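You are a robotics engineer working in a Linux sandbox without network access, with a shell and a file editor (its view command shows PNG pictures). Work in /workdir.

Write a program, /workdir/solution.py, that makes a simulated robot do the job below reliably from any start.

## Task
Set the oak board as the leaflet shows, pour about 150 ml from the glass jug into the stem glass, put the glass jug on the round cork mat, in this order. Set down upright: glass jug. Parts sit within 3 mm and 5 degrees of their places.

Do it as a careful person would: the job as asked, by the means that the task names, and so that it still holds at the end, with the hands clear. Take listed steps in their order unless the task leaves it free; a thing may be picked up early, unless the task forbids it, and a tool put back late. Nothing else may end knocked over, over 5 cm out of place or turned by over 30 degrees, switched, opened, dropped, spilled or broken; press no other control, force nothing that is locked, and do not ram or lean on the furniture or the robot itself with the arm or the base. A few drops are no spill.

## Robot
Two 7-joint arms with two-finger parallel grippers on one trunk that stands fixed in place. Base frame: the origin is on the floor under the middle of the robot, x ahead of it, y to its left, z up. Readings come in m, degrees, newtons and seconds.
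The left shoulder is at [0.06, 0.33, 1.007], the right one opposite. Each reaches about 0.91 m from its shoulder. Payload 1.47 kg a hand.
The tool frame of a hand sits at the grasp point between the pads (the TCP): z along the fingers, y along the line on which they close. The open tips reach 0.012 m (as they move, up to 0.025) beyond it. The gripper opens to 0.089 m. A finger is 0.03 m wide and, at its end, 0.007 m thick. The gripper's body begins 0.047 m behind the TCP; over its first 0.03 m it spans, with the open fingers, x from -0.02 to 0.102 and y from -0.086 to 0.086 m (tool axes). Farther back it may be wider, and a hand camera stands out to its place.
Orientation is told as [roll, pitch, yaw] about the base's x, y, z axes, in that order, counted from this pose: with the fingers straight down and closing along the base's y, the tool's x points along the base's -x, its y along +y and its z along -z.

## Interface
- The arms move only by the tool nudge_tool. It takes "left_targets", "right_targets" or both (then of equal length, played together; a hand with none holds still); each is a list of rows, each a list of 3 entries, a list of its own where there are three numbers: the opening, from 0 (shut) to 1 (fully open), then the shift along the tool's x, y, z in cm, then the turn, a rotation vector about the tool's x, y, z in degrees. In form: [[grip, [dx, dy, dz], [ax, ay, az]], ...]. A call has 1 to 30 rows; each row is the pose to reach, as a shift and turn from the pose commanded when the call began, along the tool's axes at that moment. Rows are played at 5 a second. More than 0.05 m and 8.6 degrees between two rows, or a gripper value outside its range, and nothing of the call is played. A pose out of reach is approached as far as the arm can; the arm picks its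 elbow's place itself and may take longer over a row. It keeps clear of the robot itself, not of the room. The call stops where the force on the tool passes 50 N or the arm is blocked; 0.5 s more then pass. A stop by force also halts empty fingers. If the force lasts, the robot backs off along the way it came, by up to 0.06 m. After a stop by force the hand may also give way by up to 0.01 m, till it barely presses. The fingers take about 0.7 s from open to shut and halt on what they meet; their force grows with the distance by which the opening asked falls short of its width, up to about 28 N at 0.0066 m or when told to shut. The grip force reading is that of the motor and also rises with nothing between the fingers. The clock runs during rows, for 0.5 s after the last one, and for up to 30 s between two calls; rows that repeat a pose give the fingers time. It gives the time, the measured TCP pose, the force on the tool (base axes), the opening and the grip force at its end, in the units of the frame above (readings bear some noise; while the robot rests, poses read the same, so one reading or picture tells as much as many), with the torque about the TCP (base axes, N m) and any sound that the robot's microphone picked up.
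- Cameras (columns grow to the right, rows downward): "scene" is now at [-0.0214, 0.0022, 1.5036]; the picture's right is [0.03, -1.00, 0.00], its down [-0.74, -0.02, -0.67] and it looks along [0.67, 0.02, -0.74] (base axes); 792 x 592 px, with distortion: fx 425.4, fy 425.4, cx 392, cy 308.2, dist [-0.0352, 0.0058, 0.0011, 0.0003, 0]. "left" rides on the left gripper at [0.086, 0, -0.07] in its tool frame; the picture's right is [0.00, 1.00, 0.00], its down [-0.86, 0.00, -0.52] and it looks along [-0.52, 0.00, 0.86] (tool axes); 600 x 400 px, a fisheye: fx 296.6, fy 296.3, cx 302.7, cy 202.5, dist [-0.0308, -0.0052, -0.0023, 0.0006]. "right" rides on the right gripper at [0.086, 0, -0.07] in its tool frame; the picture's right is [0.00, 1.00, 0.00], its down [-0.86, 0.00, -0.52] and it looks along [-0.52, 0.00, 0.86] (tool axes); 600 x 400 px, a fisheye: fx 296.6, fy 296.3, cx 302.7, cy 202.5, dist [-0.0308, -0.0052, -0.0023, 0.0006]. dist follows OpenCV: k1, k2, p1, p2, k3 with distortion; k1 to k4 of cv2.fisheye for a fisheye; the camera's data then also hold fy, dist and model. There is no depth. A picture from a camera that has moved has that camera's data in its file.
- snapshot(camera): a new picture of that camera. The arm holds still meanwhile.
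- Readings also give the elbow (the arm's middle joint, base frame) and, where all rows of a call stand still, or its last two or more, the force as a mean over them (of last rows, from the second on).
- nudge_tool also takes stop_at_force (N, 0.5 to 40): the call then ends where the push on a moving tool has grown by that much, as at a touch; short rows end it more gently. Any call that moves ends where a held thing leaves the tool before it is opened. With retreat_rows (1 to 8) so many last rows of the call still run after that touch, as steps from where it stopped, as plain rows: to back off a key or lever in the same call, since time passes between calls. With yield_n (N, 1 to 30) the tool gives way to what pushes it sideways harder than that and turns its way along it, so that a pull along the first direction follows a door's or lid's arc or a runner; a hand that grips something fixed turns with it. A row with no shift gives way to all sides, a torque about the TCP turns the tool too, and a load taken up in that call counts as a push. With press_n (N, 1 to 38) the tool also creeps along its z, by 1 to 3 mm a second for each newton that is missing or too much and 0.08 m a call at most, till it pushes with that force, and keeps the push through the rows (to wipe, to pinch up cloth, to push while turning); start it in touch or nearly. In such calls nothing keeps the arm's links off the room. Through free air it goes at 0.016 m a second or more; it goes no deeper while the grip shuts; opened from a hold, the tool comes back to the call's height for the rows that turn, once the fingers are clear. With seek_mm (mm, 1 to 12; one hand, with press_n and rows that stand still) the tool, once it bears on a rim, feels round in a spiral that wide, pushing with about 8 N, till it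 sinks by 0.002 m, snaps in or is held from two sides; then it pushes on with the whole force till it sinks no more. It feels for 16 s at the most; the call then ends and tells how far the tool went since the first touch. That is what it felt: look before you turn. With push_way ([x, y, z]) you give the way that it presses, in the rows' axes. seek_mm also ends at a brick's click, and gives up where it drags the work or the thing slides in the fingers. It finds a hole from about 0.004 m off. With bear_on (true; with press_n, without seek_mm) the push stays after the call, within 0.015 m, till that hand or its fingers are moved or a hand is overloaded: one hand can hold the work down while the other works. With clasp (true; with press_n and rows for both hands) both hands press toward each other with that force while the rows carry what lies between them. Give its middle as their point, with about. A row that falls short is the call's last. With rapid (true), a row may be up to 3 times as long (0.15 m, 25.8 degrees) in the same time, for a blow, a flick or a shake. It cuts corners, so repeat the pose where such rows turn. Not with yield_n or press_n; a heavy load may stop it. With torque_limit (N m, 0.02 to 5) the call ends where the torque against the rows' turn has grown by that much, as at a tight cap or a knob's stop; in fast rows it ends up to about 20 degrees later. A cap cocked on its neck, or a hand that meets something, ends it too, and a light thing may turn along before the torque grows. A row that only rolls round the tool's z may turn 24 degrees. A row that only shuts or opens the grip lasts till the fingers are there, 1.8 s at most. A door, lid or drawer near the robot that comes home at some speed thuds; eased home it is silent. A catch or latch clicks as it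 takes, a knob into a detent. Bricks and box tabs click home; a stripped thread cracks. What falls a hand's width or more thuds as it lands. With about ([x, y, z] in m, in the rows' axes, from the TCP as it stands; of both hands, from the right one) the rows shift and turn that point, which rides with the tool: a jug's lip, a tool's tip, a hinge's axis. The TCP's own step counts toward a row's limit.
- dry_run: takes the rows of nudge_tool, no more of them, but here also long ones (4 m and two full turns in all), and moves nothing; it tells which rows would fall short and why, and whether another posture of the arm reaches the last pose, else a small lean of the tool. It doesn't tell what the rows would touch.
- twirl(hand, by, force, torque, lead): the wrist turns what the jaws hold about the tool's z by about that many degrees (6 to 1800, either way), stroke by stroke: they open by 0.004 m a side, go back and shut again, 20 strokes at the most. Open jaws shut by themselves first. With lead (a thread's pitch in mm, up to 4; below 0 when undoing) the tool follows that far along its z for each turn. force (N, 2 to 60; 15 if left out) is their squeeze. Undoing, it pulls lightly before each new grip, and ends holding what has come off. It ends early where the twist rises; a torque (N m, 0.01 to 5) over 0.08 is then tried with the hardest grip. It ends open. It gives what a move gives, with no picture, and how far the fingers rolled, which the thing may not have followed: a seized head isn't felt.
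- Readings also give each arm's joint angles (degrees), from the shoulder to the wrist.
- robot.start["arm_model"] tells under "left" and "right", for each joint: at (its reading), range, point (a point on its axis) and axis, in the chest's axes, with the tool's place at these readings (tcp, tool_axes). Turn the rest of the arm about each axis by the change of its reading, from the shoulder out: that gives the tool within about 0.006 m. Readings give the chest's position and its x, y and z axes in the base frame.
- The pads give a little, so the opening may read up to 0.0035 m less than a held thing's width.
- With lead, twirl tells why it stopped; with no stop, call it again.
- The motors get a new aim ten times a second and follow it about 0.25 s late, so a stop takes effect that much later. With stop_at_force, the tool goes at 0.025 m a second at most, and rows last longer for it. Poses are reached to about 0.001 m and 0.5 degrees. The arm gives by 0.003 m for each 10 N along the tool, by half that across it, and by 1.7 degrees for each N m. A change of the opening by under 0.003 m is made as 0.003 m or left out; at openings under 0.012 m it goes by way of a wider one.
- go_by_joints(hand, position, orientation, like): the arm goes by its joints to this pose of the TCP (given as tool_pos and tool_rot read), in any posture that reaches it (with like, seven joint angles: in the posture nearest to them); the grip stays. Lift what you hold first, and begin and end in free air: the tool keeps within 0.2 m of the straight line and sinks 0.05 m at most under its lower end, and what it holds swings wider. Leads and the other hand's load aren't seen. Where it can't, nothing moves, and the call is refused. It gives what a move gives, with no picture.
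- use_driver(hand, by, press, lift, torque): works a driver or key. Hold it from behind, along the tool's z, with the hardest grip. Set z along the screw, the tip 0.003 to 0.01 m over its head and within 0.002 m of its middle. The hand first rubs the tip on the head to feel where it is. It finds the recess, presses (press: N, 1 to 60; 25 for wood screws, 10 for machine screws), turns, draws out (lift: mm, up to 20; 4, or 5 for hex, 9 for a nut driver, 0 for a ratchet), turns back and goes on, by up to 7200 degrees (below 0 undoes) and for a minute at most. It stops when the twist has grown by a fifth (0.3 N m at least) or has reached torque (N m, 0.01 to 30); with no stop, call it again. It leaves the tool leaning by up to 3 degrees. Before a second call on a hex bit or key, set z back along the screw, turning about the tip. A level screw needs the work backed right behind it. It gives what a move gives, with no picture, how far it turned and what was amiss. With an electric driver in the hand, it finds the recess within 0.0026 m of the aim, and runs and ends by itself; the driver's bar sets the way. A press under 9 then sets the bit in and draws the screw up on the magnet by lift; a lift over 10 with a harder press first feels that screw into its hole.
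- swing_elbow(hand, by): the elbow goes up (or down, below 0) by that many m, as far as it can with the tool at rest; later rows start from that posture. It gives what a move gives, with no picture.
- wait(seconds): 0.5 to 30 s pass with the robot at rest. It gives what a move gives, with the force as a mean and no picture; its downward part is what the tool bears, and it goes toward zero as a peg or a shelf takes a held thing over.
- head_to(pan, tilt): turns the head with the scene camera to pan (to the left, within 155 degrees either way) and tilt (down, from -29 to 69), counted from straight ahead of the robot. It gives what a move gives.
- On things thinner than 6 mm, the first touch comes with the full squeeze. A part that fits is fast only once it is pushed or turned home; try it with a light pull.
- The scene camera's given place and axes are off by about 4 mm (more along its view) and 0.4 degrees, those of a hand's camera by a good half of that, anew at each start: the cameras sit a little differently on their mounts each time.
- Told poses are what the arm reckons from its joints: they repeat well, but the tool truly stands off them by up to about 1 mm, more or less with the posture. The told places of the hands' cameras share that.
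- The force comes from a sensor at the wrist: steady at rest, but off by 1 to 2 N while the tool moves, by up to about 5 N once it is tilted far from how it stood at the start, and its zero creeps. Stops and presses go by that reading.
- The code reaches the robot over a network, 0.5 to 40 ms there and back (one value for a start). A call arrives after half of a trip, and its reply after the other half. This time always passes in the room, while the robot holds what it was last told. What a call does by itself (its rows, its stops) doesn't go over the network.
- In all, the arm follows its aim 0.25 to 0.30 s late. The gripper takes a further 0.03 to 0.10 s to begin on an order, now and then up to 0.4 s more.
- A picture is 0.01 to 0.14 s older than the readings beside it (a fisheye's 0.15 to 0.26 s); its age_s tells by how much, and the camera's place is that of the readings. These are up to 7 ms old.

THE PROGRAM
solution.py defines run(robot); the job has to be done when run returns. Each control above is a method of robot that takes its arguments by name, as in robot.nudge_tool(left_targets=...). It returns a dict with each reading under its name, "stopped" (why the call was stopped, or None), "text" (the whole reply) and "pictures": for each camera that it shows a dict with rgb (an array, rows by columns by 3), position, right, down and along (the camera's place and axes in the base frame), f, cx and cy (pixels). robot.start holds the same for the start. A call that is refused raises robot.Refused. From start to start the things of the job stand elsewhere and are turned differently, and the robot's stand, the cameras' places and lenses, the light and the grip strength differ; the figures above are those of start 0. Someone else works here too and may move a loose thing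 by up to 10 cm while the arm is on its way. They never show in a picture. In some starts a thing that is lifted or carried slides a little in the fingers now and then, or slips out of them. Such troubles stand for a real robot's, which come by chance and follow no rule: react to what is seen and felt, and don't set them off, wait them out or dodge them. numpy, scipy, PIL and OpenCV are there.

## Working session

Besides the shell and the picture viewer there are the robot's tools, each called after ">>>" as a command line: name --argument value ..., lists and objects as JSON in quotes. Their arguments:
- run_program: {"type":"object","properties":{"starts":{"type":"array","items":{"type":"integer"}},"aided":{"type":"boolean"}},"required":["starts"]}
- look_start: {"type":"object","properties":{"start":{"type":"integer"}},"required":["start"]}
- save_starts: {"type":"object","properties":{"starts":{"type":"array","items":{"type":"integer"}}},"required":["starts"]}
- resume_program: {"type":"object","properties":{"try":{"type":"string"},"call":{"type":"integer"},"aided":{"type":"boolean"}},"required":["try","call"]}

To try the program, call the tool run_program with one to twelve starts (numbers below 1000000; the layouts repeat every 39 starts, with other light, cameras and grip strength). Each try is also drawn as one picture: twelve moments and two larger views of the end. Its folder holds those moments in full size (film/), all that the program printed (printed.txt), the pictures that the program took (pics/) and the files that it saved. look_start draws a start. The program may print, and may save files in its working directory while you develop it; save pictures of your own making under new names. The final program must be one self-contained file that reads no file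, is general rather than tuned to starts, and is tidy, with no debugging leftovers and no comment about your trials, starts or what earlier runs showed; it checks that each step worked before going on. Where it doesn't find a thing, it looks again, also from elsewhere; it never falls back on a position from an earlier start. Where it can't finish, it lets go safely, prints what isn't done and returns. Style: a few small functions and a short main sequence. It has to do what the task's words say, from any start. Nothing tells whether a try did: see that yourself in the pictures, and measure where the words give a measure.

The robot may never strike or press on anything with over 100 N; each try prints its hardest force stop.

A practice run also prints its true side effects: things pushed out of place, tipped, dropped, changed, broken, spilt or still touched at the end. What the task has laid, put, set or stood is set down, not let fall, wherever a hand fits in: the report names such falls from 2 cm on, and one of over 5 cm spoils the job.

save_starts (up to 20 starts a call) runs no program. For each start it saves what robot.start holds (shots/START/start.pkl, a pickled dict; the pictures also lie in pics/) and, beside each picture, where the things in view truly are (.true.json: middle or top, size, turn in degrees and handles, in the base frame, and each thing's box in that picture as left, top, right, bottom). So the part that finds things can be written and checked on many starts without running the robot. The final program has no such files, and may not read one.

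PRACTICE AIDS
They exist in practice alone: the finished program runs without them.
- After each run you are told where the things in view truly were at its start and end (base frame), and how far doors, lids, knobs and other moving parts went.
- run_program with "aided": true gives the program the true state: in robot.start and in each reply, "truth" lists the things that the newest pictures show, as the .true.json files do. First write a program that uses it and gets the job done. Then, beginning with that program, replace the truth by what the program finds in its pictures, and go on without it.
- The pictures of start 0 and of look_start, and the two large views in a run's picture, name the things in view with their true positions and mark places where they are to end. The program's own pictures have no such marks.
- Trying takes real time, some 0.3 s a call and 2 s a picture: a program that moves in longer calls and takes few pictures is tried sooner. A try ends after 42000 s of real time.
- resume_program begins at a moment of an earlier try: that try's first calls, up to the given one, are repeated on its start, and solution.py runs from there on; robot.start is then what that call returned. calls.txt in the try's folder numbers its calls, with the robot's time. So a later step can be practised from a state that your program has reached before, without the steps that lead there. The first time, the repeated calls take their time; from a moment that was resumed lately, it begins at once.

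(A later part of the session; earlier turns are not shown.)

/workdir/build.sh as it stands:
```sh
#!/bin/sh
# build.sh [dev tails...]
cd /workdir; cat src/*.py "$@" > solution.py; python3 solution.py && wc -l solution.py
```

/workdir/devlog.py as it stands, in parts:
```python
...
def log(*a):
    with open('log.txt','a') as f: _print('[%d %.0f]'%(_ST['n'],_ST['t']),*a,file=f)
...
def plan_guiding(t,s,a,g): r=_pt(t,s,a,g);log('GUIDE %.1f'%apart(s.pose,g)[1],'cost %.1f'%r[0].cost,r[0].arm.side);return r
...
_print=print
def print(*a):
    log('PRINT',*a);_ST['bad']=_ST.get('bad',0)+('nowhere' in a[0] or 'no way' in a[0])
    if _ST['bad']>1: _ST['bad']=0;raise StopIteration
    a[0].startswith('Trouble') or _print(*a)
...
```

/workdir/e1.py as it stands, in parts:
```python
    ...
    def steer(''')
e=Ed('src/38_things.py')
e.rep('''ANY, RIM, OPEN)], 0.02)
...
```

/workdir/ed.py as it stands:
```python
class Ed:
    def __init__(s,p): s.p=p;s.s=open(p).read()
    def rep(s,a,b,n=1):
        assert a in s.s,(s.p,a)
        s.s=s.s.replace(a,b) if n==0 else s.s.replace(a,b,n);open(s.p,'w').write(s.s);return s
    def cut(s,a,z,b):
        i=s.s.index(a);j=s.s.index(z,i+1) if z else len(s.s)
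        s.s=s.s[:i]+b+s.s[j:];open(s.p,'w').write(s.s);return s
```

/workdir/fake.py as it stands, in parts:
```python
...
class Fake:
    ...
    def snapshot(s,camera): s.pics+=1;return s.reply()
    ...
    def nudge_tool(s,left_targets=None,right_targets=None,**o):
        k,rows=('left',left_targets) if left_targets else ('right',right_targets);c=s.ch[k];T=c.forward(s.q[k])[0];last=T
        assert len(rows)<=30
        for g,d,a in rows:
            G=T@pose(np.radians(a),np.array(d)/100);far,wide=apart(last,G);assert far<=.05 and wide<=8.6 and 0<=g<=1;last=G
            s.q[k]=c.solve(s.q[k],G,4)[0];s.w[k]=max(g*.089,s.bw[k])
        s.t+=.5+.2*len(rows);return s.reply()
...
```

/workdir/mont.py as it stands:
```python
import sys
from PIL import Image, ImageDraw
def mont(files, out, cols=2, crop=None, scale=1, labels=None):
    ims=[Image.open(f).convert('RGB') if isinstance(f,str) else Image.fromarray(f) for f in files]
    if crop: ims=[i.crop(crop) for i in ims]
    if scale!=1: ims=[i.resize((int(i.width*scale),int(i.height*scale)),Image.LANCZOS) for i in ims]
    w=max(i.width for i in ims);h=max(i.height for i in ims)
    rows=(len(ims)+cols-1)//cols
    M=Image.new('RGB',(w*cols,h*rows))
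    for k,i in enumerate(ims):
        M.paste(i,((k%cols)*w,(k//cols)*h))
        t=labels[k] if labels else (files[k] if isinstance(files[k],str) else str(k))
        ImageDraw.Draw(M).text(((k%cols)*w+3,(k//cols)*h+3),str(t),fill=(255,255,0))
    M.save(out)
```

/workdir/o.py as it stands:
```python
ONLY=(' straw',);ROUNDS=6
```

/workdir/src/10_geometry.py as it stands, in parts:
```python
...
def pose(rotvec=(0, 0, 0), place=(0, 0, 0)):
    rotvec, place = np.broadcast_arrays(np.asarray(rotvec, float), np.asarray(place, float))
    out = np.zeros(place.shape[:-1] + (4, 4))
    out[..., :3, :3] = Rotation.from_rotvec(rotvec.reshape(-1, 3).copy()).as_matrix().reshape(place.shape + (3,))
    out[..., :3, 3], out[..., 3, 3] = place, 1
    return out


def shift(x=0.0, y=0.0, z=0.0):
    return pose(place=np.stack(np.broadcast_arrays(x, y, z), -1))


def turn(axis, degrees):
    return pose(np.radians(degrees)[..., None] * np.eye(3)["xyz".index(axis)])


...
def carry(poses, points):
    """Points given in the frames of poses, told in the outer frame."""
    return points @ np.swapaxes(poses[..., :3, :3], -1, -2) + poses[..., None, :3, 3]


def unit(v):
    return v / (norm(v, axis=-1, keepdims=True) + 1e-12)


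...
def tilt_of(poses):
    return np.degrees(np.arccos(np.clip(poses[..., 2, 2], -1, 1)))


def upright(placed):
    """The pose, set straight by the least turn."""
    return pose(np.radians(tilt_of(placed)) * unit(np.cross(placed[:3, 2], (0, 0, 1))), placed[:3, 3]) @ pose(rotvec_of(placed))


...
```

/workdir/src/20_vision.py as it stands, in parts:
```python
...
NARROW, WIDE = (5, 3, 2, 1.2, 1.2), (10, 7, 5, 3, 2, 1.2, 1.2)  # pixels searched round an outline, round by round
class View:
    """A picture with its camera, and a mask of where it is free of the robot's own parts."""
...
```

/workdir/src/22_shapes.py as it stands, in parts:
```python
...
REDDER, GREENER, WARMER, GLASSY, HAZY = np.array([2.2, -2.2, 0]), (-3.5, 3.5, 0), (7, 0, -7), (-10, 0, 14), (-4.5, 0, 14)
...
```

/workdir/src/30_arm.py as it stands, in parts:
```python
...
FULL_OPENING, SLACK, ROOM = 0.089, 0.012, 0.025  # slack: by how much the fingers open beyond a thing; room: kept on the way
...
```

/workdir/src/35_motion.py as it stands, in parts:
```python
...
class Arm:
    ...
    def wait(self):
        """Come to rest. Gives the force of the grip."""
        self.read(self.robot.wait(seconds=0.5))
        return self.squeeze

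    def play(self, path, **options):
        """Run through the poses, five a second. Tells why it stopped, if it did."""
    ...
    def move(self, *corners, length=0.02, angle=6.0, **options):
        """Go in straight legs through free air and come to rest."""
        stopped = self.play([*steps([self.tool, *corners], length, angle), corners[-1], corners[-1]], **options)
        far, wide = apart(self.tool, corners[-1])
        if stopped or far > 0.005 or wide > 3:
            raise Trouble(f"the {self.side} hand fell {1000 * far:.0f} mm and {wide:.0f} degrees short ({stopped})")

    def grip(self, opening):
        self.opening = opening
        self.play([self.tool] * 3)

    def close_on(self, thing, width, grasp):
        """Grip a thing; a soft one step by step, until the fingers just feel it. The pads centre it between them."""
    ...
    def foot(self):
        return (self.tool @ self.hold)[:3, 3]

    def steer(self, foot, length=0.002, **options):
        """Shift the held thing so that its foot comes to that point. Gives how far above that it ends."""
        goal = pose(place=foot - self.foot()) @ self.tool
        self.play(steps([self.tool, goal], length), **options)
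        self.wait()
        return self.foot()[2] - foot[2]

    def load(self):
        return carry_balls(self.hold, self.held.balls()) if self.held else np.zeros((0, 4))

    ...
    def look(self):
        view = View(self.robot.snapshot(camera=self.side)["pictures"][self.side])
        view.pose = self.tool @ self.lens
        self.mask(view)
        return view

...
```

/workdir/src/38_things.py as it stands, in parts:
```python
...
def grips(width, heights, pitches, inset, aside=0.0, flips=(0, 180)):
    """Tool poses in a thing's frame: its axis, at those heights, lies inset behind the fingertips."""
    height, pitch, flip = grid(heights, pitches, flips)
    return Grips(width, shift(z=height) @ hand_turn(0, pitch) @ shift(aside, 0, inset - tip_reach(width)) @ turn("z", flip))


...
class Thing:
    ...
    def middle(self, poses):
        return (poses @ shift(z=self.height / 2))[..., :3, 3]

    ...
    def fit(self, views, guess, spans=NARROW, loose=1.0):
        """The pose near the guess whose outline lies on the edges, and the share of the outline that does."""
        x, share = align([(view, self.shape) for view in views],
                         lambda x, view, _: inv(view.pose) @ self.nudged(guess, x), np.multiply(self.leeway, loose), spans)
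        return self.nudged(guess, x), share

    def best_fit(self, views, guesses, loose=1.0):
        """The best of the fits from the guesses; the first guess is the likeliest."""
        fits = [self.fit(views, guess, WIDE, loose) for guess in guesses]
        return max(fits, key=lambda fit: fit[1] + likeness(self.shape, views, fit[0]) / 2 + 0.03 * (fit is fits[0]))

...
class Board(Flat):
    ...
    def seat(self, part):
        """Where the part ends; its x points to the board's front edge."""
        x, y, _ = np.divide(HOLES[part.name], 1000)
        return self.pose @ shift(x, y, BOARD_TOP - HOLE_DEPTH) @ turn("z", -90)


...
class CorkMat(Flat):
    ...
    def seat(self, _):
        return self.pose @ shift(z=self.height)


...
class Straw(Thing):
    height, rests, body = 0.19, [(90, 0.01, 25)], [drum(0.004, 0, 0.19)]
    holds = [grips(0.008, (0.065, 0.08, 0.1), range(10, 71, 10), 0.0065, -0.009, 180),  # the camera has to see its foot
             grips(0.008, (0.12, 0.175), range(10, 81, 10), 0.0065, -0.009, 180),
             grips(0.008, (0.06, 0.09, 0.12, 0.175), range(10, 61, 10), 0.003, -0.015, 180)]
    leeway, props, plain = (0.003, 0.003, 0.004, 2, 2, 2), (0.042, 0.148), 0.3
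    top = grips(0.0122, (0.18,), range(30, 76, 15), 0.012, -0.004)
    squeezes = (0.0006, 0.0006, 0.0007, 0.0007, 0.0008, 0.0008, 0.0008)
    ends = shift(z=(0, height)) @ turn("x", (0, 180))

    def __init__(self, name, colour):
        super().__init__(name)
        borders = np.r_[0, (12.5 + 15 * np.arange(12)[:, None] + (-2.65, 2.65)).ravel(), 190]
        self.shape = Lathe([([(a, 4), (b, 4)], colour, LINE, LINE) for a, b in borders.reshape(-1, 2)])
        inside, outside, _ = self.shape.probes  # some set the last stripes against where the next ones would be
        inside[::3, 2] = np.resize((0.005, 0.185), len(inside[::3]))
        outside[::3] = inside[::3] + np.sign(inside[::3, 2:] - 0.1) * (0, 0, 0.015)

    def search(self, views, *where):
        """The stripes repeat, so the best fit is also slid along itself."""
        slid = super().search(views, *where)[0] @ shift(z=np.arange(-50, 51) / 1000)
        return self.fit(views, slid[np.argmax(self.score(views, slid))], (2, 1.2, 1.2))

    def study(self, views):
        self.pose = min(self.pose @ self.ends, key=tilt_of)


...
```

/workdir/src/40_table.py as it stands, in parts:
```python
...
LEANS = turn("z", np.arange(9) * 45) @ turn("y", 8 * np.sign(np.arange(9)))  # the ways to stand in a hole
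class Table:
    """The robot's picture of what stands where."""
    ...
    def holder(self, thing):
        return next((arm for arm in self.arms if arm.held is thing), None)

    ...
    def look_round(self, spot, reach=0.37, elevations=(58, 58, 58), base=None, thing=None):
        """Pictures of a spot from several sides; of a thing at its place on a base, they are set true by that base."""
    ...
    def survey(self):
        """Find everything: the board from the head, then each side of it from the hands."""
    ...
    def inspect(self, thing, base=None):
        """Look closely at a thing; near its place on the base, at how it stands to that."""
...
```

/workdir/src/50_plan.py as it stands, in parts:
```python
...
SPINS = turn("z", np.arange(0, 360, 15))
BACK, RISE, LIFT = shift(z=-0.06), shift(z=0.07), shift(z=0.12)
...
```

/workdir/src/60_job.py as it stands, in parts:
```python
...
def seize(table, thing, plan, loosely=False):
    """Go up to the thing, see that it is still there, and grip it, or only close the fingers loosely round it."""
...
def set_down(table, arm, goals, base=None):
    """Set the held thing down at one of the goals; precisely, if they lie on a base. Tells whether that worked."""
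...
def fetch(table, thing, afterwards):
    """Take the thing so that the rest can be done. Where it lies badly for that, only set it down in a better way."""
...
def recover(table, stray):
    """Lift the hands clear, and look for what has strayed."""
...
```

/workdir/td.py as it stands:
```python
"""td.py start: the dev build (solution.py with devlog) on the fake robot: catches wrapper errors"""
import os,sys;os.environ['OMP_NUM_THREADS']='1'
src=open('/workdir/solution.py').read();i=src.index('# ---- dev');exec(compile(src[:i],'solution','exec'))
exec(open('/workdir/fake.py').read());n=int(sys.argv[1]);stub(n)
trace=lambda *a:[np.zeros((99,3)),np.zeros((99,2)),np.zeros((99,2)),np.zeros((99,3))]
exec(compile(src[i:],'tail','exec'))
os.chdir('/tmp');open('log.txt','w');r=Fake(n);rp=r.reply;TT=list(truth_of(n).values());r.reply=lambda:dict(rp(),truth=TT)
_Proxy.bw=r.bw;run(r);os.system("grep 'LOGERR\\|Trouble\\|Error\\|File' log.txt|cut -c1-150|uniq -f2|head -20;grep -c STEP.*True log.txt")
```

View /workdir/v/a.png

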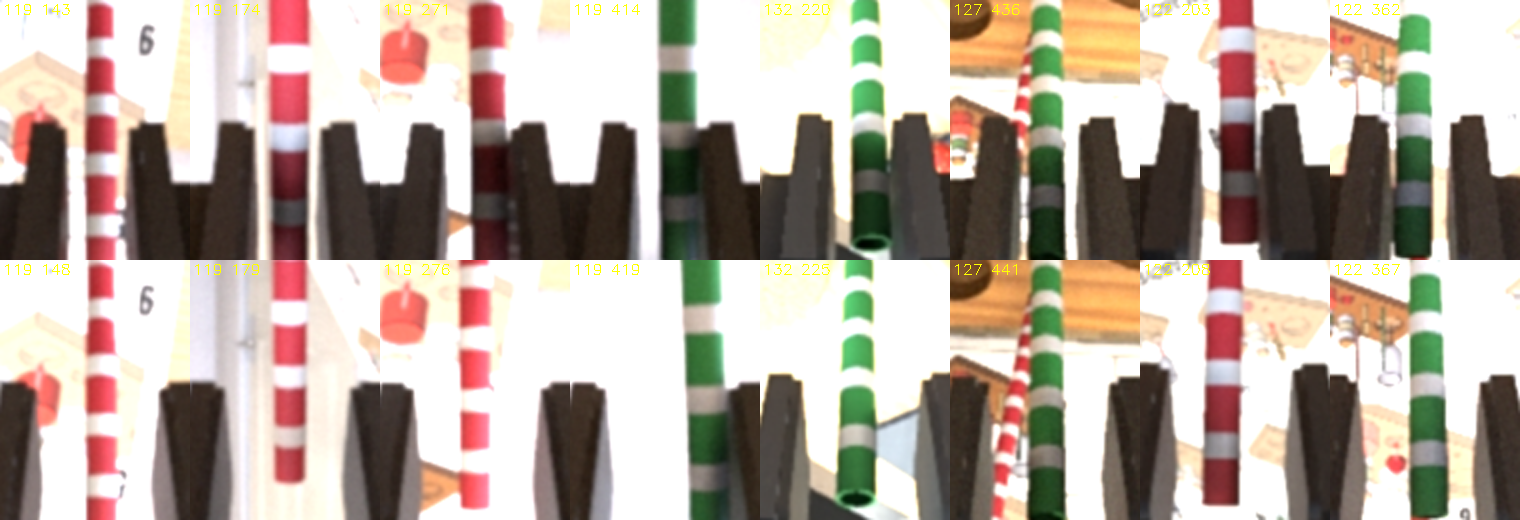

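```bash
cd /workdir; cat > solution.py <<'E'
import numpy as np,cv2
from scipy.spatial.transform import Rotation as R
def run(robot):
    s='left' if robot.start['left_width']<.02 else 'right'
    rot=R.from_euler('xyz',robot.start[s+'_tool_rot'],degrees=True).as_matrix()@np.diag([-1,1,-1]);p0=np.array(robot.start[s+'_tool_pos'])
    def g(y,w=12.2):
        n=max(3,int(abs(y)/.3));return robot.nudge_tool(**{s+'_targets':[[w/89,[0,y/10*(i+1)/n,0],[0,0,0]] for i in range(n)]})
    def see():
        robot.wait(seconds=1);r=robot.snapshot(camera=s);im=r['pictures'][s]['rgb'].astype(float)[180:222,255:350].mean(0);red=np.clip(np.log(im[:,0]/im[:,1])-.15,0,.3)
        hand=1000*(rot.T@(np.array(r['pictures'][s]['position'])-p0))[1];c=(red*np.arange(95)).sum()/red.sum()
        return '%.1f/%.1f(%d)'%(hand,hand+(c-47)*.37,[x['tilt'] for x in r['truth'] if 'red paper' in x['name']][0])
    print(see(),robot.start[s+'_width'])
    for i in range(4): r=g(0);print('still',np.round(1000*(np.array(r[s+'_tool_pos'])-p0),1),r[s+'_tool_rot'])
    for y in (2,-2,3,-3,3.5,-3.5,4,-4,5,-5,6,-6,7.5,-7.5):
        g(y);a=see();g(-y);print(y,a,see(),see())
E
```

```text
(no output)
```

>>> resume_program --try "038_start122" --call 204 --aided true

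```text
start 122: the program ran to its end; ended at 475 s after 118 calls; force stops 0; side effects: none; picture: runs/039_start122/film.png
truly, at the start (base frame, m): oak board middle [0.665, -0.064, 0.752], turned -88.0 degrees; stem glass middle [0.633, 0.412, 0.833], turned 43.0 degrees; jar of sesame seeds middle [0.556, -0.501, 0.79], turned 127.0 degrees; jar of hemp seeds middle [0.484, -0.471, 0.79], turned 0.0 degrees; jar of chia seeds middle [0.654, -0.333, 0.79], turned 26.0 degrees; covered dish of goji berries middle [0.574, -0.39, 0.77], turned -123.0 degrees; garnish strawberry middle [0.53, -0.268, 0.757], turned -75.0 degrees; wooden seed scoop middle [0.48, -0.372, 0.762], turned 89.0 degrees; red paper straw middle [0.699, 0.253, 0.759], turned 133.0 degrees; green paper straw middle [0.672, 0.283, 0.759], turned 133.0 degrees; glass jug middle [0.535, 0.32, 0.808], turned 133.0 degrees; round cork mat top [0.48, -0.044, 0.748], turned -88.0 degrees
truly, at the end (base frame, m): oak board middle [0.665, -0.064, 0.752], turned -88.0 degrees; stem glass middle [0.633, 0.412, 0.833], turned 43.0 degrees; jar of sesame seeds middle [0.556, -0.501, 0.79], turned 127.0 degrees; jar of hemp seeds middle [0.484, -0.471, 0.79], turned 0.0 degrees; jar of chia seeds middle [0.654, -0.333, 0.79], turned 26.0 degrees; covered dish of goji berries middle [0.574, -0.39, 0.77], turned -123.0 degrees; garnish strawberry middle [0.53, -0.268, 0.757], turned -75.0 degrees; wooden seed scoop middle [0.48, -0.372, 0.762], turned 89.0 degrees; red paper straw middle [0.73, -0.028, 0.844], turned -111.0 degrees; green paper straw middle [0.672, 0.283, 0.759], turned 133.0 degrees; glass jug middle [0.535, 0.32, 0.808], turned 133.0 degrees; round cork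 mat top [0.48, -0.044, 0.748], turned -88.0 degrees; serving leaflet middle [0.892, -0.08, 0.873], turned -89.0 degrees; round cork mat middle [0.48, -0.044, 0.744], turned -88.0 degrees; dark grey board middle [0.57, -0.4, 0.749], turned -90.0 degrees; dark grey board middle [0.63, 0.327, 0.749], turned 43.0 degrees
1.6/2.0(180) 0.0118
still [0.  0.  0.1] [-0.4, -44.8, -42.6]
still [0.  0.  0.1] [-0.4, -44.8, -42.6]
still [0.  0.  0.1] [-0.4, -44.8, -42.6]
still [0.  0.  0.1] [-0.4, -44.8, -42.6]
2 3.7/1.2(180) 2.2/0.0(180) 2.2/0.0(180)
-2 -0.4/0.8(180) 1.0/-0.3(180) 1.0/-0.3(180)
3 4.5/2.0(180) 2.3/0.8(180) 2.2/0.7(180)
-3 -2.0/-0.6(180) 1.0/1.4(179) 1.0/2.0(179)
3.5 5.4/2.7(179) 1.1/2.0(179) 1.0/1.5(179)
-3.5 -1.6/-0.2(180) 1.3/0.7(180) 1.3/-0.5(180)
4 5.4/2.7(179) 1.4/0.5(180) 1.4/0.9(180)
-4 -2.2/-0.8(180) 1.3/0.1(180) 1.3/0.1(180)
5 7.1/4.2(179) 1.7/-0.1(179) 1.7/-0.2(180)
-5 -3.1/-1.5(179) 1.4/2.0(179) 1.4/1.6(171)
6 7.5/3.2(171) 1.8/1.6(171) 1.8/1.6(171)
-6 -4.2/0.1(171) 2.0/1.8(171) 2.0/1.8(171)
7.5 9.1/3.7(171) 1.3/1.5(171) 1.3/1.5(171)
-7.5 -6.1/-0.5(171) 1.3/1.6(171) 1.3/1.6(171)
```

```bash
cd /workdir; python3 - <<'E'
from ed import Ed
Ed('src/38_things.py').rep("top = grips(0.0122, (0.18,), range(30, 76, 15), 0.012, -0.004)","top = grips(0.0122, (0.175,), range(15, 61, 15), 0.014, 0, 180)")
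E
cat > exp6.py <<'E'

def _tl(a):
    a.look();return [min(x['tilt'],180-x['tilt']) for x in _ST['truth'] if 'red paper' in x['name']][0]
def _run(robot):
    table=Table(robot);table.survey();s=table.parts[-2];b=table.board;table.review=lambda v:0
    table.inspect(s);fetch(table,s,partial(setting_down,table,s,b.seat(s)@SPINS));set_down(table,table.holder(s),b.seat(s)@SPINS,b)
    out=[]
    for i in range(13):
        kind='ABCD'[i%4]
        try:
            V=table.look_round(s.middle(s.pose),.235,(25,25),b,s)
            if FAKE: s.pose=b.seat(s)@LEANS[1+i%8]
            else: s.pose=s.best_fit(V,b.seat(s)@LEANS)[0]
            t0=tilt_of(s.pose);lean=np.degrees(np.arctan2(*s.pose[2,1::-1]))
            plan,way=plan_guiding(table,s,(lean-90,lean+90),upright(s.pose));a=plan.arm
            seize(table,s,plan,loosely=True);res=[]
            for rep in range(1 if kind=='A' else 3):
                if kind=='A':
                    g=s.pose@way[-1]@plan.grasp;d=unit(g[:3,3]-a.tool[:3,3])
                    a.move(pose(place=-.008*d)@g,length=.002);a.move(pose(place=.001*d)@g,length=.0005)
                else:
                    a.close_on(s,.008,inv(s.pose)@a.tool)
                    if rep==0:
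                        s.pose=s.pose@way[-1];a.move(s.pose@plan.grasp,length=.002)
                        if kind=='C':
                            c=b.seat(s)[:3,3];f=a.foot();a.steer(f+(0,0,.002));a.steer(np.r_[c[:2],f[2]-.0005],.0005);s.pose=a.tool@a.hold
                    a.held=None
                    if kind!='D': a.grip(.0122)
                r=[_tl(a)]
                for _ in range(3): a.wait()
                r.append(_tl(a));a.grip(.03);robot.wait(seconds=3);r.append(_tl(a));res.append('%d%d%d'%tuple(np.minimum(r,9)))
                if r[-1]>1: break
            else: a.move(a.tool@shift(y=.022*(-1)**(i//4)),length=.003)
            out.append('%s%.0f:%s'%(kind,t0,','.join(res)));log(out[-1])
            a.move(a.tool@BACK,length=.01);a.move(RISE@a.tool);a.grip(FULL_OPENING)
        except Trouble as e: out.append('T '+str(e)[:20]);recover(table,None)
    _print(' '.join(out))
E
echo "FAKE=True" > o.py; ./build.sh devlog.py exp6.py o.py; python3 td.py 10; echo "FAKE=False" > o.py; ./build.sh devlog.py exp6.py o.py
```

```text
1786 solution.py
0
A8:999 B8:999 C8:999 D8:999 A8:999 B8:999 C8:999 D8:999 A8:999 B8:999 C8:999 D8:999 A8:999
1786 solution.py
```

>>> run_program --starts '[127,119,122]' --aided true

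```text
start 127: the program ran to its end; ended at 1007 s after 713 calls; force stops 0; side effects: none; picture: runs/040_start127/film.png
truly, at the start (base frame, m): oak board middle [0.642, -0.036, 0.752], turned -89.0 degrees; stem glass middle [0.713, 0.386, 0.833], turned 3.0 degrees; jar of sesame seeds middle [0.594, -0.41, 0.79], turned 103.0 degrees; jar of hemp seeds middle [0.339, -0.477, 0.76], turned 98.0 degrees; jar of chia seeds middle [0.597, -0.288, 0.79], turned 116.0 degrees; covered dish of goji berries middle [0.524, -0.309, 0.77], turned -69.0 degrees; garnish strawberry middle [0.618, -0.465, 0.761], turned -89.0 degrees; wooden seed scoop middle [0.436, -0.373, 0.762], turned 94.0 degrees; red paper straw middle [0.663, 0.221, 0.759], turned 93.0 degrees; green paper straw middle [0.661, 0.261, 0.759], turned 93.0 degrees; glass jug middle [0.579, 0.378, 0.808], turned 93.0 degrees; round cork mat top [0.441, 0.014, 0.748], turned -99.0 degrees
truly, at the end (base frame, m): oak board middle [0.642, -0.036, 0.752], turned -89.0 degrees; stem glass middle [0.713, 0.386, 0.833], turned 3.0 degrees; jar of sesame seeds middle [0.594, -0.41, 0.79], turned 103.0 degrees; jar of hemp seeds middle [0.339, -0.477, 0.76], turned 98.0 degrees; jar of chia seeds middle [0.597, -0.288, 0.79], turned 116.0 degrees; covered dish of goji berries middle [0.524, -0.309, 0.77], turned -69.0 degrees; garnish strawberry middle [0.618, -0.465, 0.761], turned -89.0 degrees; wooden seed scoop middle [0.436, -0.373, 0.762], turned 94.0 degrees; red paper straw middle [0.683, 0.009, 0.844], turned -111.0 degrees; green paper straw middle [0.661, 0.261, 0.759], turned 93.0 degrees; glass jug middle [0.579, 0.378, 0.808], turned 93.0 degrees; round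 cork mat top [0.441, 0.014, 0.748], turned -99.0 degrees; serving leaflet middle [0.85, -0.04, 0.873], turned -90.0 degrees; round cork mat middle [0.441, 0.014, 0.744], turned -99.0 degrees; dark grey board middle [0.528, -0.393, 0.749], turned -85.0 degrees; dark grey board middle [0.657, 0.322, 0.749], turned 3.0 degrees
A1:777 B7:567 C7:888 D8:005 A7:777 B7:177 C7:000,488 D8:000,004 A10:999 B9:000,099 C9:000,004 D9:001,119 A9:000

start 119: the program ran to its end; ended at 348 s after 233 calls; force stops 0; side effects: none; picture: runs/040_start119/film.png
truly, at the start (base frame, m): oak board middle [0.731, 0.051, 0.752], turned -88.0 degrees; stem glass middle [0.646, 0.323, 0.833], turned -158.0 degrees; jar of sesame seeds middle [0.634, -0.211, 0.79], turned -2.0 degrees; jar of hemp seeds middle [0.595, -0.068, 0.76], turned 178.0 degrees; jar of chia seeds middle [0.7, -0.25, 0.79], turned -90.0 degrees; covered dish of goji berries middle [0.54, -0.383, 0.767], turned -72.0 degrees; garnish strawberry middle [0.662, -0.151, 0.761], turned -148.0 degrees; wooden seed scoop middle [0.53, -0.221, 0.762], turned 89.0 degrees; red paper straw middle [0.642, 0.495, 0.759], turned -68.0 degrees; green paper straw middle [0.657, 0.458, 0.759], turned -68.0 degrees; glass jug middle [0.771, 0.373, 0.808], turned -68.0 degrees; round cork mat top [0.554, 0.029, 0.748], turned -110.0 degrees
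truly, at the end (base frame, m): oak board middle [0.731, 0.051, 0.752], turned -88.0 degrees; stem glass middle [0.646, 0.323, 0.833], turned -158.0 degrees; jar of sesame seeds middle [0.634, -0.211, 0.79], turned -2.0 degrees; jar of hemp seeds middle [0.595, -0.068, 0.76], turned 178.0 degrees; jar of chia seeds middle [0.7, -0.25, 0.79], turned -90.0 degrees; covered dish of goji berries middle [0.54, -0.383, 0.767], turned -72.0 degrees; garnish strawberry middle [0.662, -0.151, 0.761], turned -148.0 degrees; wooden seed scoop middle [0.53, -0.221, 0.762], turned 89.0 degrees; red paper straw middle [0.797, 0.095, 0.845], turned -52.0 degrees; green paper straw middle [0.657, 0.458, 0.759], turned -68.0 degrees; glass jug middle [0.771, 0.373, 0.808], turned -68.0 degrees; round cork mat top [0.554, 0.029, 0.748], turned -110.0 degrees; round cork mat middle [0.554, 0.029, 0.744], turned -110.0 degrees; serving leaflet middle [0.95, -0.04, 0.873], turned -88.0 degrees; dark grey board middle [0.62, -0.25, 0.749], turned -90.0 degrees
A8:888 T no way to the top of T no way to the top of T no way to the top of T no way to the top of T no way to the top of T no way to the top of T no way to the top of T no way to the top of T no way to the top of T no way to the top of T no way to the top of T no way to the top of

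start 122: the program ran to its end; ended at 933 s after 663 calls; force stops 0; side effects: none; picture: runs/040_start122/film.png
truly, at the start (base frame, m): oak board middle [0.665, -0.064, 0.752], turned -88.0 degrees; stem glass middle [0.633, 0.412, 0.833], turned 43.0 degrees; jar of sesame seeds middle [0.556, -0.501, 0.79], turned 127.0 degrees; jar of hemp seeds middle [0.484, -0.471, 0.79], turned 0.0 degrees; jar of chia seeds middle [0.654, -0.333, 0.79], turned 26.0 degrees; covered dish of goji berries middle [0.574, -0.39, 0.77], turned -123.0 degrees; garnish strawberry middle [0.53, -0.268, 0.757], turned -75.0 degrees; wooden seed scoop middle [0.48, -0.372, 0.762], turned 89.0 degrees; red paper straw middle [0.699, 0.253, 0.759], turned 133.0 degrees; green paper straw middle [0.672, 0.283, 0.759], turned 133.0 degrees; glass jug middle [0.535, 0.32, 0.808], turned 133.0 degrees; round cork mat top [0.48, -0.044, 0.748], turned -88.0 degrees
truly, at the end (base frame, m): oak board middle [0.665, -0.064, 0.752], turned -88.0 degrees; stem glass middle [0.633, 0.412, 0.833], turned 43.0 degrees; jar of sesame seeds middle [0.556, -0.501, 0.79], turned 127.0 degrees; jar of hemp seeds middle [0.484, -0.471, 0.79], turned 0.0 degrees; jar of chia seeds middle [0.654, -0.333, 0.79], turned 26.0 degrees; covered dish of goji berries middle [0.574, -0.39, 0.77], turned -123.0 degrees; garnish strawberry middle [0.53, -0.268, 0.757], turned -75.0 degrees; wooden seed scoop middle [0.48, -0.372, 0.762], turned 89.0 degrees; red paper straw middle [0.71, -0.025, 0.845], turned -121.0 degrees; green paper straw middle [0.672, 0.283, 0.759], turned 133.0 degrees; glass jug middle [0.535, 0.32, 0.808], turned 133.0 degrees; round cork mat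 top [0.48, -0.044, 0.748], turned -88.0 degrees; serving leaflet middle [0.892, -0.08, 0.873], turned -89.0 degrees; round cork mat middle [0.48, -0.044, 0.744], turned -88.0 degrees; dark grey board middle [0.63, 0.327, 0.749], turned 43.0 degrees
A0:010 B9:114 C9:005 D10:111,003 A10:999 B9:088 C8:000,000,000 D9:002 T the red straw is no  B2:000,100,110 C7:188 D8:000,004 A8:188
```

```bash
cd /workdir; cat > exp6.py <<'E'

def _tl(a):
    a.look();return [min(x['tilt'],180-x['tilt']) for x in _ST['truth'] if 'red paper' in x['name']][0]
def _run(robot):
    table=Table(robot);table.survey();s=table.parts[-2];b=table.board;table.review=lambda v:0
    table.inspect(s);fetch(table,s,partial(setting_down,table,s,b.seat(s)@SPINS));set_down(table,table.holder(s),b.seat(s)@SPINS,b)
    out=[];fo=table.follow;table.follow=lambda *a:fo(*a) or True
    for i in range(12):
        kind='EHF'[i%3]
        s.top=grips(.008,(.19,),(5,15,25,35),.012,.0115,180)
        try:
            V=table.look_round(s.middle(s.pose),.235,(25,25),b,s)
            if FAKE: s.pose=b.seat(s)@LEANS[1+i%8]
            else: s.pose=s.best_fit(V,b.seat(s)@LEANS)[0]
            t0=tilt_of(s.pose)
            plan,way=plan_guiding(table,s,np.arange(0,360,15),upright(s.pose));a=plan.arm
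            seize(table,s,plan);res=[]
            s.pose=s.pose@way[-1];s.pose[:2,3]=b.seat(s)[:2,3];g=s.pose@plan.grasp
            for rep in range(3):
                if rep: a.close_on(s,.008,plan.grasp)
                if kind!='H':
                    r0=.008 if kind=='E' else .014;t=np.linspace(0,1,60)
                    way=[pose(place=p)@g for p in (turn('z',1080*t)@shift(r0*(1-t)))[:,:3,3]]
                    a.move(way[0],length=.002);a.play(np.array(way))
                a.move(g,length=.002)
                a.held=None;r=[_tl(a)];a.grip(.0122)
                for _ in range(3): a.wait()
                r.append(_tl(a));a.grip(.03);robot.wait(seconds=3);r.append(_tl(a));res.append('%d%d%d'%tuple(np.minimum(r,9)))
                if r[-1]>1: break
            else: a.move(shift(z=-.008)@a.tool,shift(z=-.008)@a.tool@shift(y=.024*(-1)**(i//4)),length=.003)
            out.append('%s%.0f:%s'%(kind,t0,','.join(res)));log(out[-1])
            a.move(shift(z=.02)@a.tool,length=.005);a.move(RISE@a.tool@BACK);a.grip(FULL_OPENING)
        except Trouble as e: out.append('T '+str(e)[:14]);recover(table,None)
    _print(' '.join(out))
E
echo "FAKE=True" > o.py; ./build.sh devlog.py exp6.py o.py; python3 td.py 2; echo "FAKE=False" > o.py; ./build.sh devlog.py exp6.py o.py
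```

```text
1783 solution.py
0
E8:999 H8:999 F8:999 E8:999 H8:999 F8:999 E8:999 H8:999 F8:999 E8:999 H8:999 F8:999
1783 solution.py
```

>>> run_program --starts '[127,119]' --aided true

```text
start 127: the program ran to its end; ended at 1098 s after 729 calls; force stops 0; side effects: none; picture: runs/041_start127/film.png
truly, at the start (base frame, m): oak board middle [0.642, -0.036, 0.752], turned -89.0 degrees; stem glass middle [0.713, 0.386, 0.833], turned 3.0 degrees; jar of sesame seeds middle [0.594, -0.41, 0.79], turned 103.0 degrees; jar of hemp seeds middle [0.339, -0.477, 0.76], turned 98.0 degrees; jar of chia seeds middle [0.597, -0.288, 0.79], turned 116.0 degrees; covered dish of goji berries middle [0.524, -0.309, 0.77], turned -69.0 degrees; garnish strawberry middle [0.618, -0.465, 0.761], turned -89.0 degrees; wooden seed scoop middle [0.436, -0.373, 0.762], turned 94.0 degrees; red paper straw middle [0.663, 0.221, 0.759], turned 93.0 degrees; green paper straw middle [0.661, 0.261, 0.759], turned 93.0 degrees; glass jug middle [0.579, 0.378, 0.808], turned 93.0 degrees; round cork mat top [0.441, 0.014, 0.748], turned -99.0 degrees
truly, at the end (base frame, m): oak board middle [0.642, -0.036, 0.752], turned -89.0 degrees; stem glass middle [0.713, 0.386, 0.833], turned 3.0 degrees; jar of sesame seeds middle [0.594, -0.41, 0.79], turned 103.0 degrees; jar of hemp seeds middle [0.339, -0.477, 0.76], turned 98.0 degrees; jar of chia seeds middle [0.597, -0.288, 0.79], turned 116.0 degrees; covered dish of goji berries middle [0.524, -0.309, 0.77], turned -69.0 degrees; garnish strawberry middle [0.618, -0.465, 0.761], turned -89.0 degrees; wooden seed scoop middle [0.436, -0.373, 0.762], turned 94.0 degrees; red paper straw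 middle [0.687, 0.004, 0.845], turned -126.0 degrees; green paper straw middle [0.661, 0.261, 0.759], turned 93.0 degrees; glass jug middle [0.579, 0.378, 0.808], turned 93.0 degrees; round cork mat top [0.441, 0.014, 0.748], turned -99.0 degrees; serving leaflet middle [0.85, -0.04, 0.873], turned -90.0 degrees; dark grey board middle [0.528, -0.393, 0.749], turned -85.0 degrees; round cork mat middle [0.441, 0.014, 0.744], turned -99.0 degrees
E7:077 H7:014 F4:999 E9:000,000,000 H7:100,017 F7:999 E9:077 H7:000,111,099 F9:017 E7:077 H7:088 F7:088

start 119: the program ran to its end; ended at 1261 s after 820 calls; force stops 0; side effects: none; picture: runs/041_start119/film.png
truly, at the start (base frame, m): oak board middle [0.731, 0.051, 0.752], turned -88.0 degrees; stem glass middle [0.646, 0.323, 0.833], turned -158.0 degrees; jar of sesame seeds middle [0.634, -0.211, 0.79], turned -2.0 degrees; jar of hemp seeds middle [0.595, -0.068, 0.76], turned 178.0 degrees; jar of chia seeds middle [0.7, -0.25, 0.79], turned -90.0 degrees; covered dish of goji berries middle [0.54, -0.383, 0.767], turned -72.0 degrees; garnish strawberry middle [0.662, -0.151, 0.761], turned -148.0 degrees; wooden seed scoop middle [0.53, -0.221, 0.762], turned 89.0 degrees; red paper straw middle [0.642, 0.495, 0.759], turned -68.0 degrees; green paper straw middle [0.657, 0.458, 0.759], turned -68.0 degrees; glass jug middle [0.771, 0.373, 0.808], turned -68.0 degrees; round cork mat top [0.554, 0.029, 0.748], turned -110.0 degrees
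truly, at the end (base frame, m): oak board middle [0.731, 0.051, 0.752], turned -88.0 degrees; stem glass middle [0.646, 0.323, 0.833], turned -158.0 degrees; jar of sesame seeds middle [0.634, -0.211, 0.79], turned -2.0 degrees; jar of hemp seeds middle [0.595, -0.068, 0.76], turned 178.0 degrees; jar of chia seeds middle [0.7, -0.25, 0.79], turned -90.0 degrees; covered dish of goji berries middle [0.54, -0.383, 0.767], turned -72.0 degrees; garnish strawberry middle [0.662, -0.151, 0.761], turned -148.0 degrees; wooden seed scoop middle [0.53, -0.221, 0.762], turned 89.0 degrees; red paper straw middle [0.796, 0.103, 0.845], turned -36.0 degrees; green paper straw middle [0.657, 0.458, 0.759], turned -68.0 degrees; glass jug middle [0.771, 0.373, 0.808], turned -68.0 degrees; round cork mat top [0.554, 0.029, 0.748], turned -110.0 degrees; serving leaflet middle [0.95, -0.04, 0.873], turned -88.0 degrees; round cork mat middle [0.554, 0.029, 0.744], turned -110.0 degrees
E7:122 T the fingers di F7:111,100,013 E4:188 H8:100,088 F7:111,088 E8:111,188 H7:100,000,077 F8:188 E7:000,000,088 H8:014 F7:088
```

```bash
cd /workdir; grep "E7:077\|closed" runs/041_start127/log.txt | head -3; n=$(grep -m1 "E7:077" runs/041_start127/log.txt | sed 's/^\[\([0-9]*\).*/\1/'); sed -n "$((n-10)),$((n-6))p" runs/041_start127/calls.txt; cat > solution.py <<'E'
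import numpy as np,time
def run(robot):
    def g(w,n=1): return robot.nudge_tool(left_targets=[[w/89,[0,0,0],[0,0,0]]]*n)
    def see():
        r=robot.snapshot(camera='left');t=[x['tilt'] for x in r['truth'] if 'red paper' in x['name']][0];return min(t,180-t)
    see();g(12.2);out=[]
    for i in range(45):
        out.append(see());time.sleep(.03)
        if min(out[-3:])>5: break
    print(out)
E
```

```text
[65 120] closed 7.7 F 1.1
[157 224] closed 7.3 F 1.3
[170 250] E7:077
160 240.2 s nudge_tool
161 241.4 s nudge_tool
162 241.4 s snapshot
163 242.5 s nudge_tool
164 243.5 s wait
```

>>> resume_program --try "041_start127" --call 162 --aided true

```text
start 127: the program ran to its end; ended at 243 s after 27 calls; force stops 0; side effects: none; picture: runs/042_start127/film.png
truly, at the start (base frame, m): oak board middle [0.642, -0.036, 0.752], turned -89.0 degrees; stem glass middle [0.713, 0.386, 0.833], turned 3.0 degrees; jar of sesame seeds middle [0.594, -0.41, 0.79], turned 103.0 degrees; jar of hemp seeds middle [0.339, -0.477, 0.76], turned 98.0 degrees; jar of chia seeds middle [0.597, -0.288, 0.79], turned 116.0 degrees; covered dish of goji berries middle [0.524, -0.309, 0.77], turned -69.0 degrees; garnish strawberry middle [0.618, -0.465, 0.761], turned -89.0 degrees; wooden seed scoop middle [0.436, -0.373, 0.762], turned 94.0 degrees; red paper straw middle [0.663, 0.221, 0.759], turned 93.0 degrees; green paper straw middle [0.661, 0.261, 0.759], turned 93.0 degrees; glass jug middle [0.579, 0.378, 0.808], turned 93.0 degrees; round cork mat top [0.441, 0.014, 0.748], turned -99.0 degrees
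truly, at the end (base frame, m): oak board middle [0.642, -0.036, 0.752], turned -89.0 degrees; stem glass middle [0.713, 0.386, 0.833], turned 3.0 degrees; jar of sesame seeds middle [0.594, -0.41, 0.79], turned 103.0 degrees; jar of hemp seeds middle [0.339, -0.477, 0.76], turned 98.0 degrees; jar of chia seeds middle [0.597, -0.288, 0.79], turned 116.0 degrees; covered dish of goji berries middle [0.524, -0.309, 0.77], turned -69.0 degrees; garnish strawberry middle [0.618, -0.465, 0.761], turned -89.0 degrees; wooden seed scoop middle [0.436, -0.373, 0.762], turned 94.0 degrees; red paper straw middle [0.689, 0.002, 0.845], turned -127.0 degrees; green paper straw middle [0.661, 0.261, 0.759], turned 93.0 degrees; glass jug middle [0.579, 0.378, 0.808], turned 93.0 degrees; round cork mat top [0.441, 0.014, 0.748], turned -99.0 degrees; serving leaflet middle [0.85, -0.04, 0.873], turned -90.0 degrees; round cork mat middle [0.441, 0.014, 0.744], turned -99.0 degrees; dark grey board middle [0.528, -0.393, 0.749], turned -85.0 degrees; dark grey board middle [0.657, 0.322, 0.749], turned 3.0 degrees
[1, 0, 1, 1, 1, 1, 1, 0, 0, 1, 1, 1, 0, 1, 2, 2, 2, 3, 3, 3, 4, 5, 6, 7, 7]
```

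```bash
cd /workdir && cat > film.py <<'E'
from lib import *
d=sorted(glob.glob('runs/%s*'%sys.argv[1]))[-1];th=Straw('red straw',REDDER);P=None
for f in sorted(glob.glob(d+'/pics/*left.png')):
    p=json.load(open(f[:-3]+'json'));p['rgb']=cv2.imread(f)[:,:,::-1];v=View(p);c=np.array(eval(sys.argv[2]))
    if norm(v.pose[:3,3]-c)>.3: continue
    v.hole=(c+(0,0,.014),.00445)
    if P is None: P=th.best_fit([v],[pose(place=c)])[0];P0=P
    P,sh=th.fit([v],P,WIDE,(.2,.2,.1,1,1,1));e=1000*(carry(P,np.outer((.015,.19),(0,0,1)))-carry(P0,np.outer((.015,.19),(0,0,1))))
    y=unit(v.pose[:3,0]*(1,1,0));x=np.cross(y,(0,0,1));print('%.1f,%.1f(%.1f,%.1f)'%(e[1]@x,e[1]@y,e[0]@y,e[1,2]),end=' ')
E
python3 film.py 042 "(.697,.009,.75)"; tail -n +162 runs/042*/calls.txt | awk '{printf "%s ",$2}'
```

```text
-0.2,-0.0(0.0,0.0) -0.1,-0.0(-0.1,0.0) -2.8,-2.5(1.0,-0.6) -2.3,-2.6(0.9,-0.7) -1.3,-0.7(0.2,-0.8) -0.0,0.4(-0.1,-0.8) 1.8,0.8(-0.1,-0.9) 1.2,0.4(0.8,-0.9) -0.7,-0.8(1.0,-1.0) -3.7,-2.6(1.1,-1.0) -4.0,-2.4(0.7,-1.0) -3.8,-1.9(0.3,-0.9) -2.9,-0.2(-0.1,-0.9) -2.0,0.4(-0.1,-0.8) -0.7,0.5(0.8,-0.8) 1.8,-0.1(1.2,-0.7) 2.5,-0.9(1.4,-0.6) 2.6,-2.0(1.4,-0.6) 2.7,-1.4(1.1,-0.8) 0.5,-0.0(0.1,-0.9) -4.1,1.1(0.2,-1.0) -6.1,1.3(0.6,-1.0) -7.7,1.0(0.5,-1.0) -9.4,-0.3(0.6,-1.0) -10.7,-0.7(0.2,-1.0) -11.8,-2.1(0.6,-1.0) -13.2,-2.5(0.5,-1.1) 241.4 241.4 242.1 242.1 242.2 242.2 242.3 242.3 242.3 242.4 242.4 242.5 242.5 242.6 242.6 242.7 242.7 242.7 242.8 242.8 242.9 242.9 242.9 243.0 243.0 243.1 243.1 243.2 
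```

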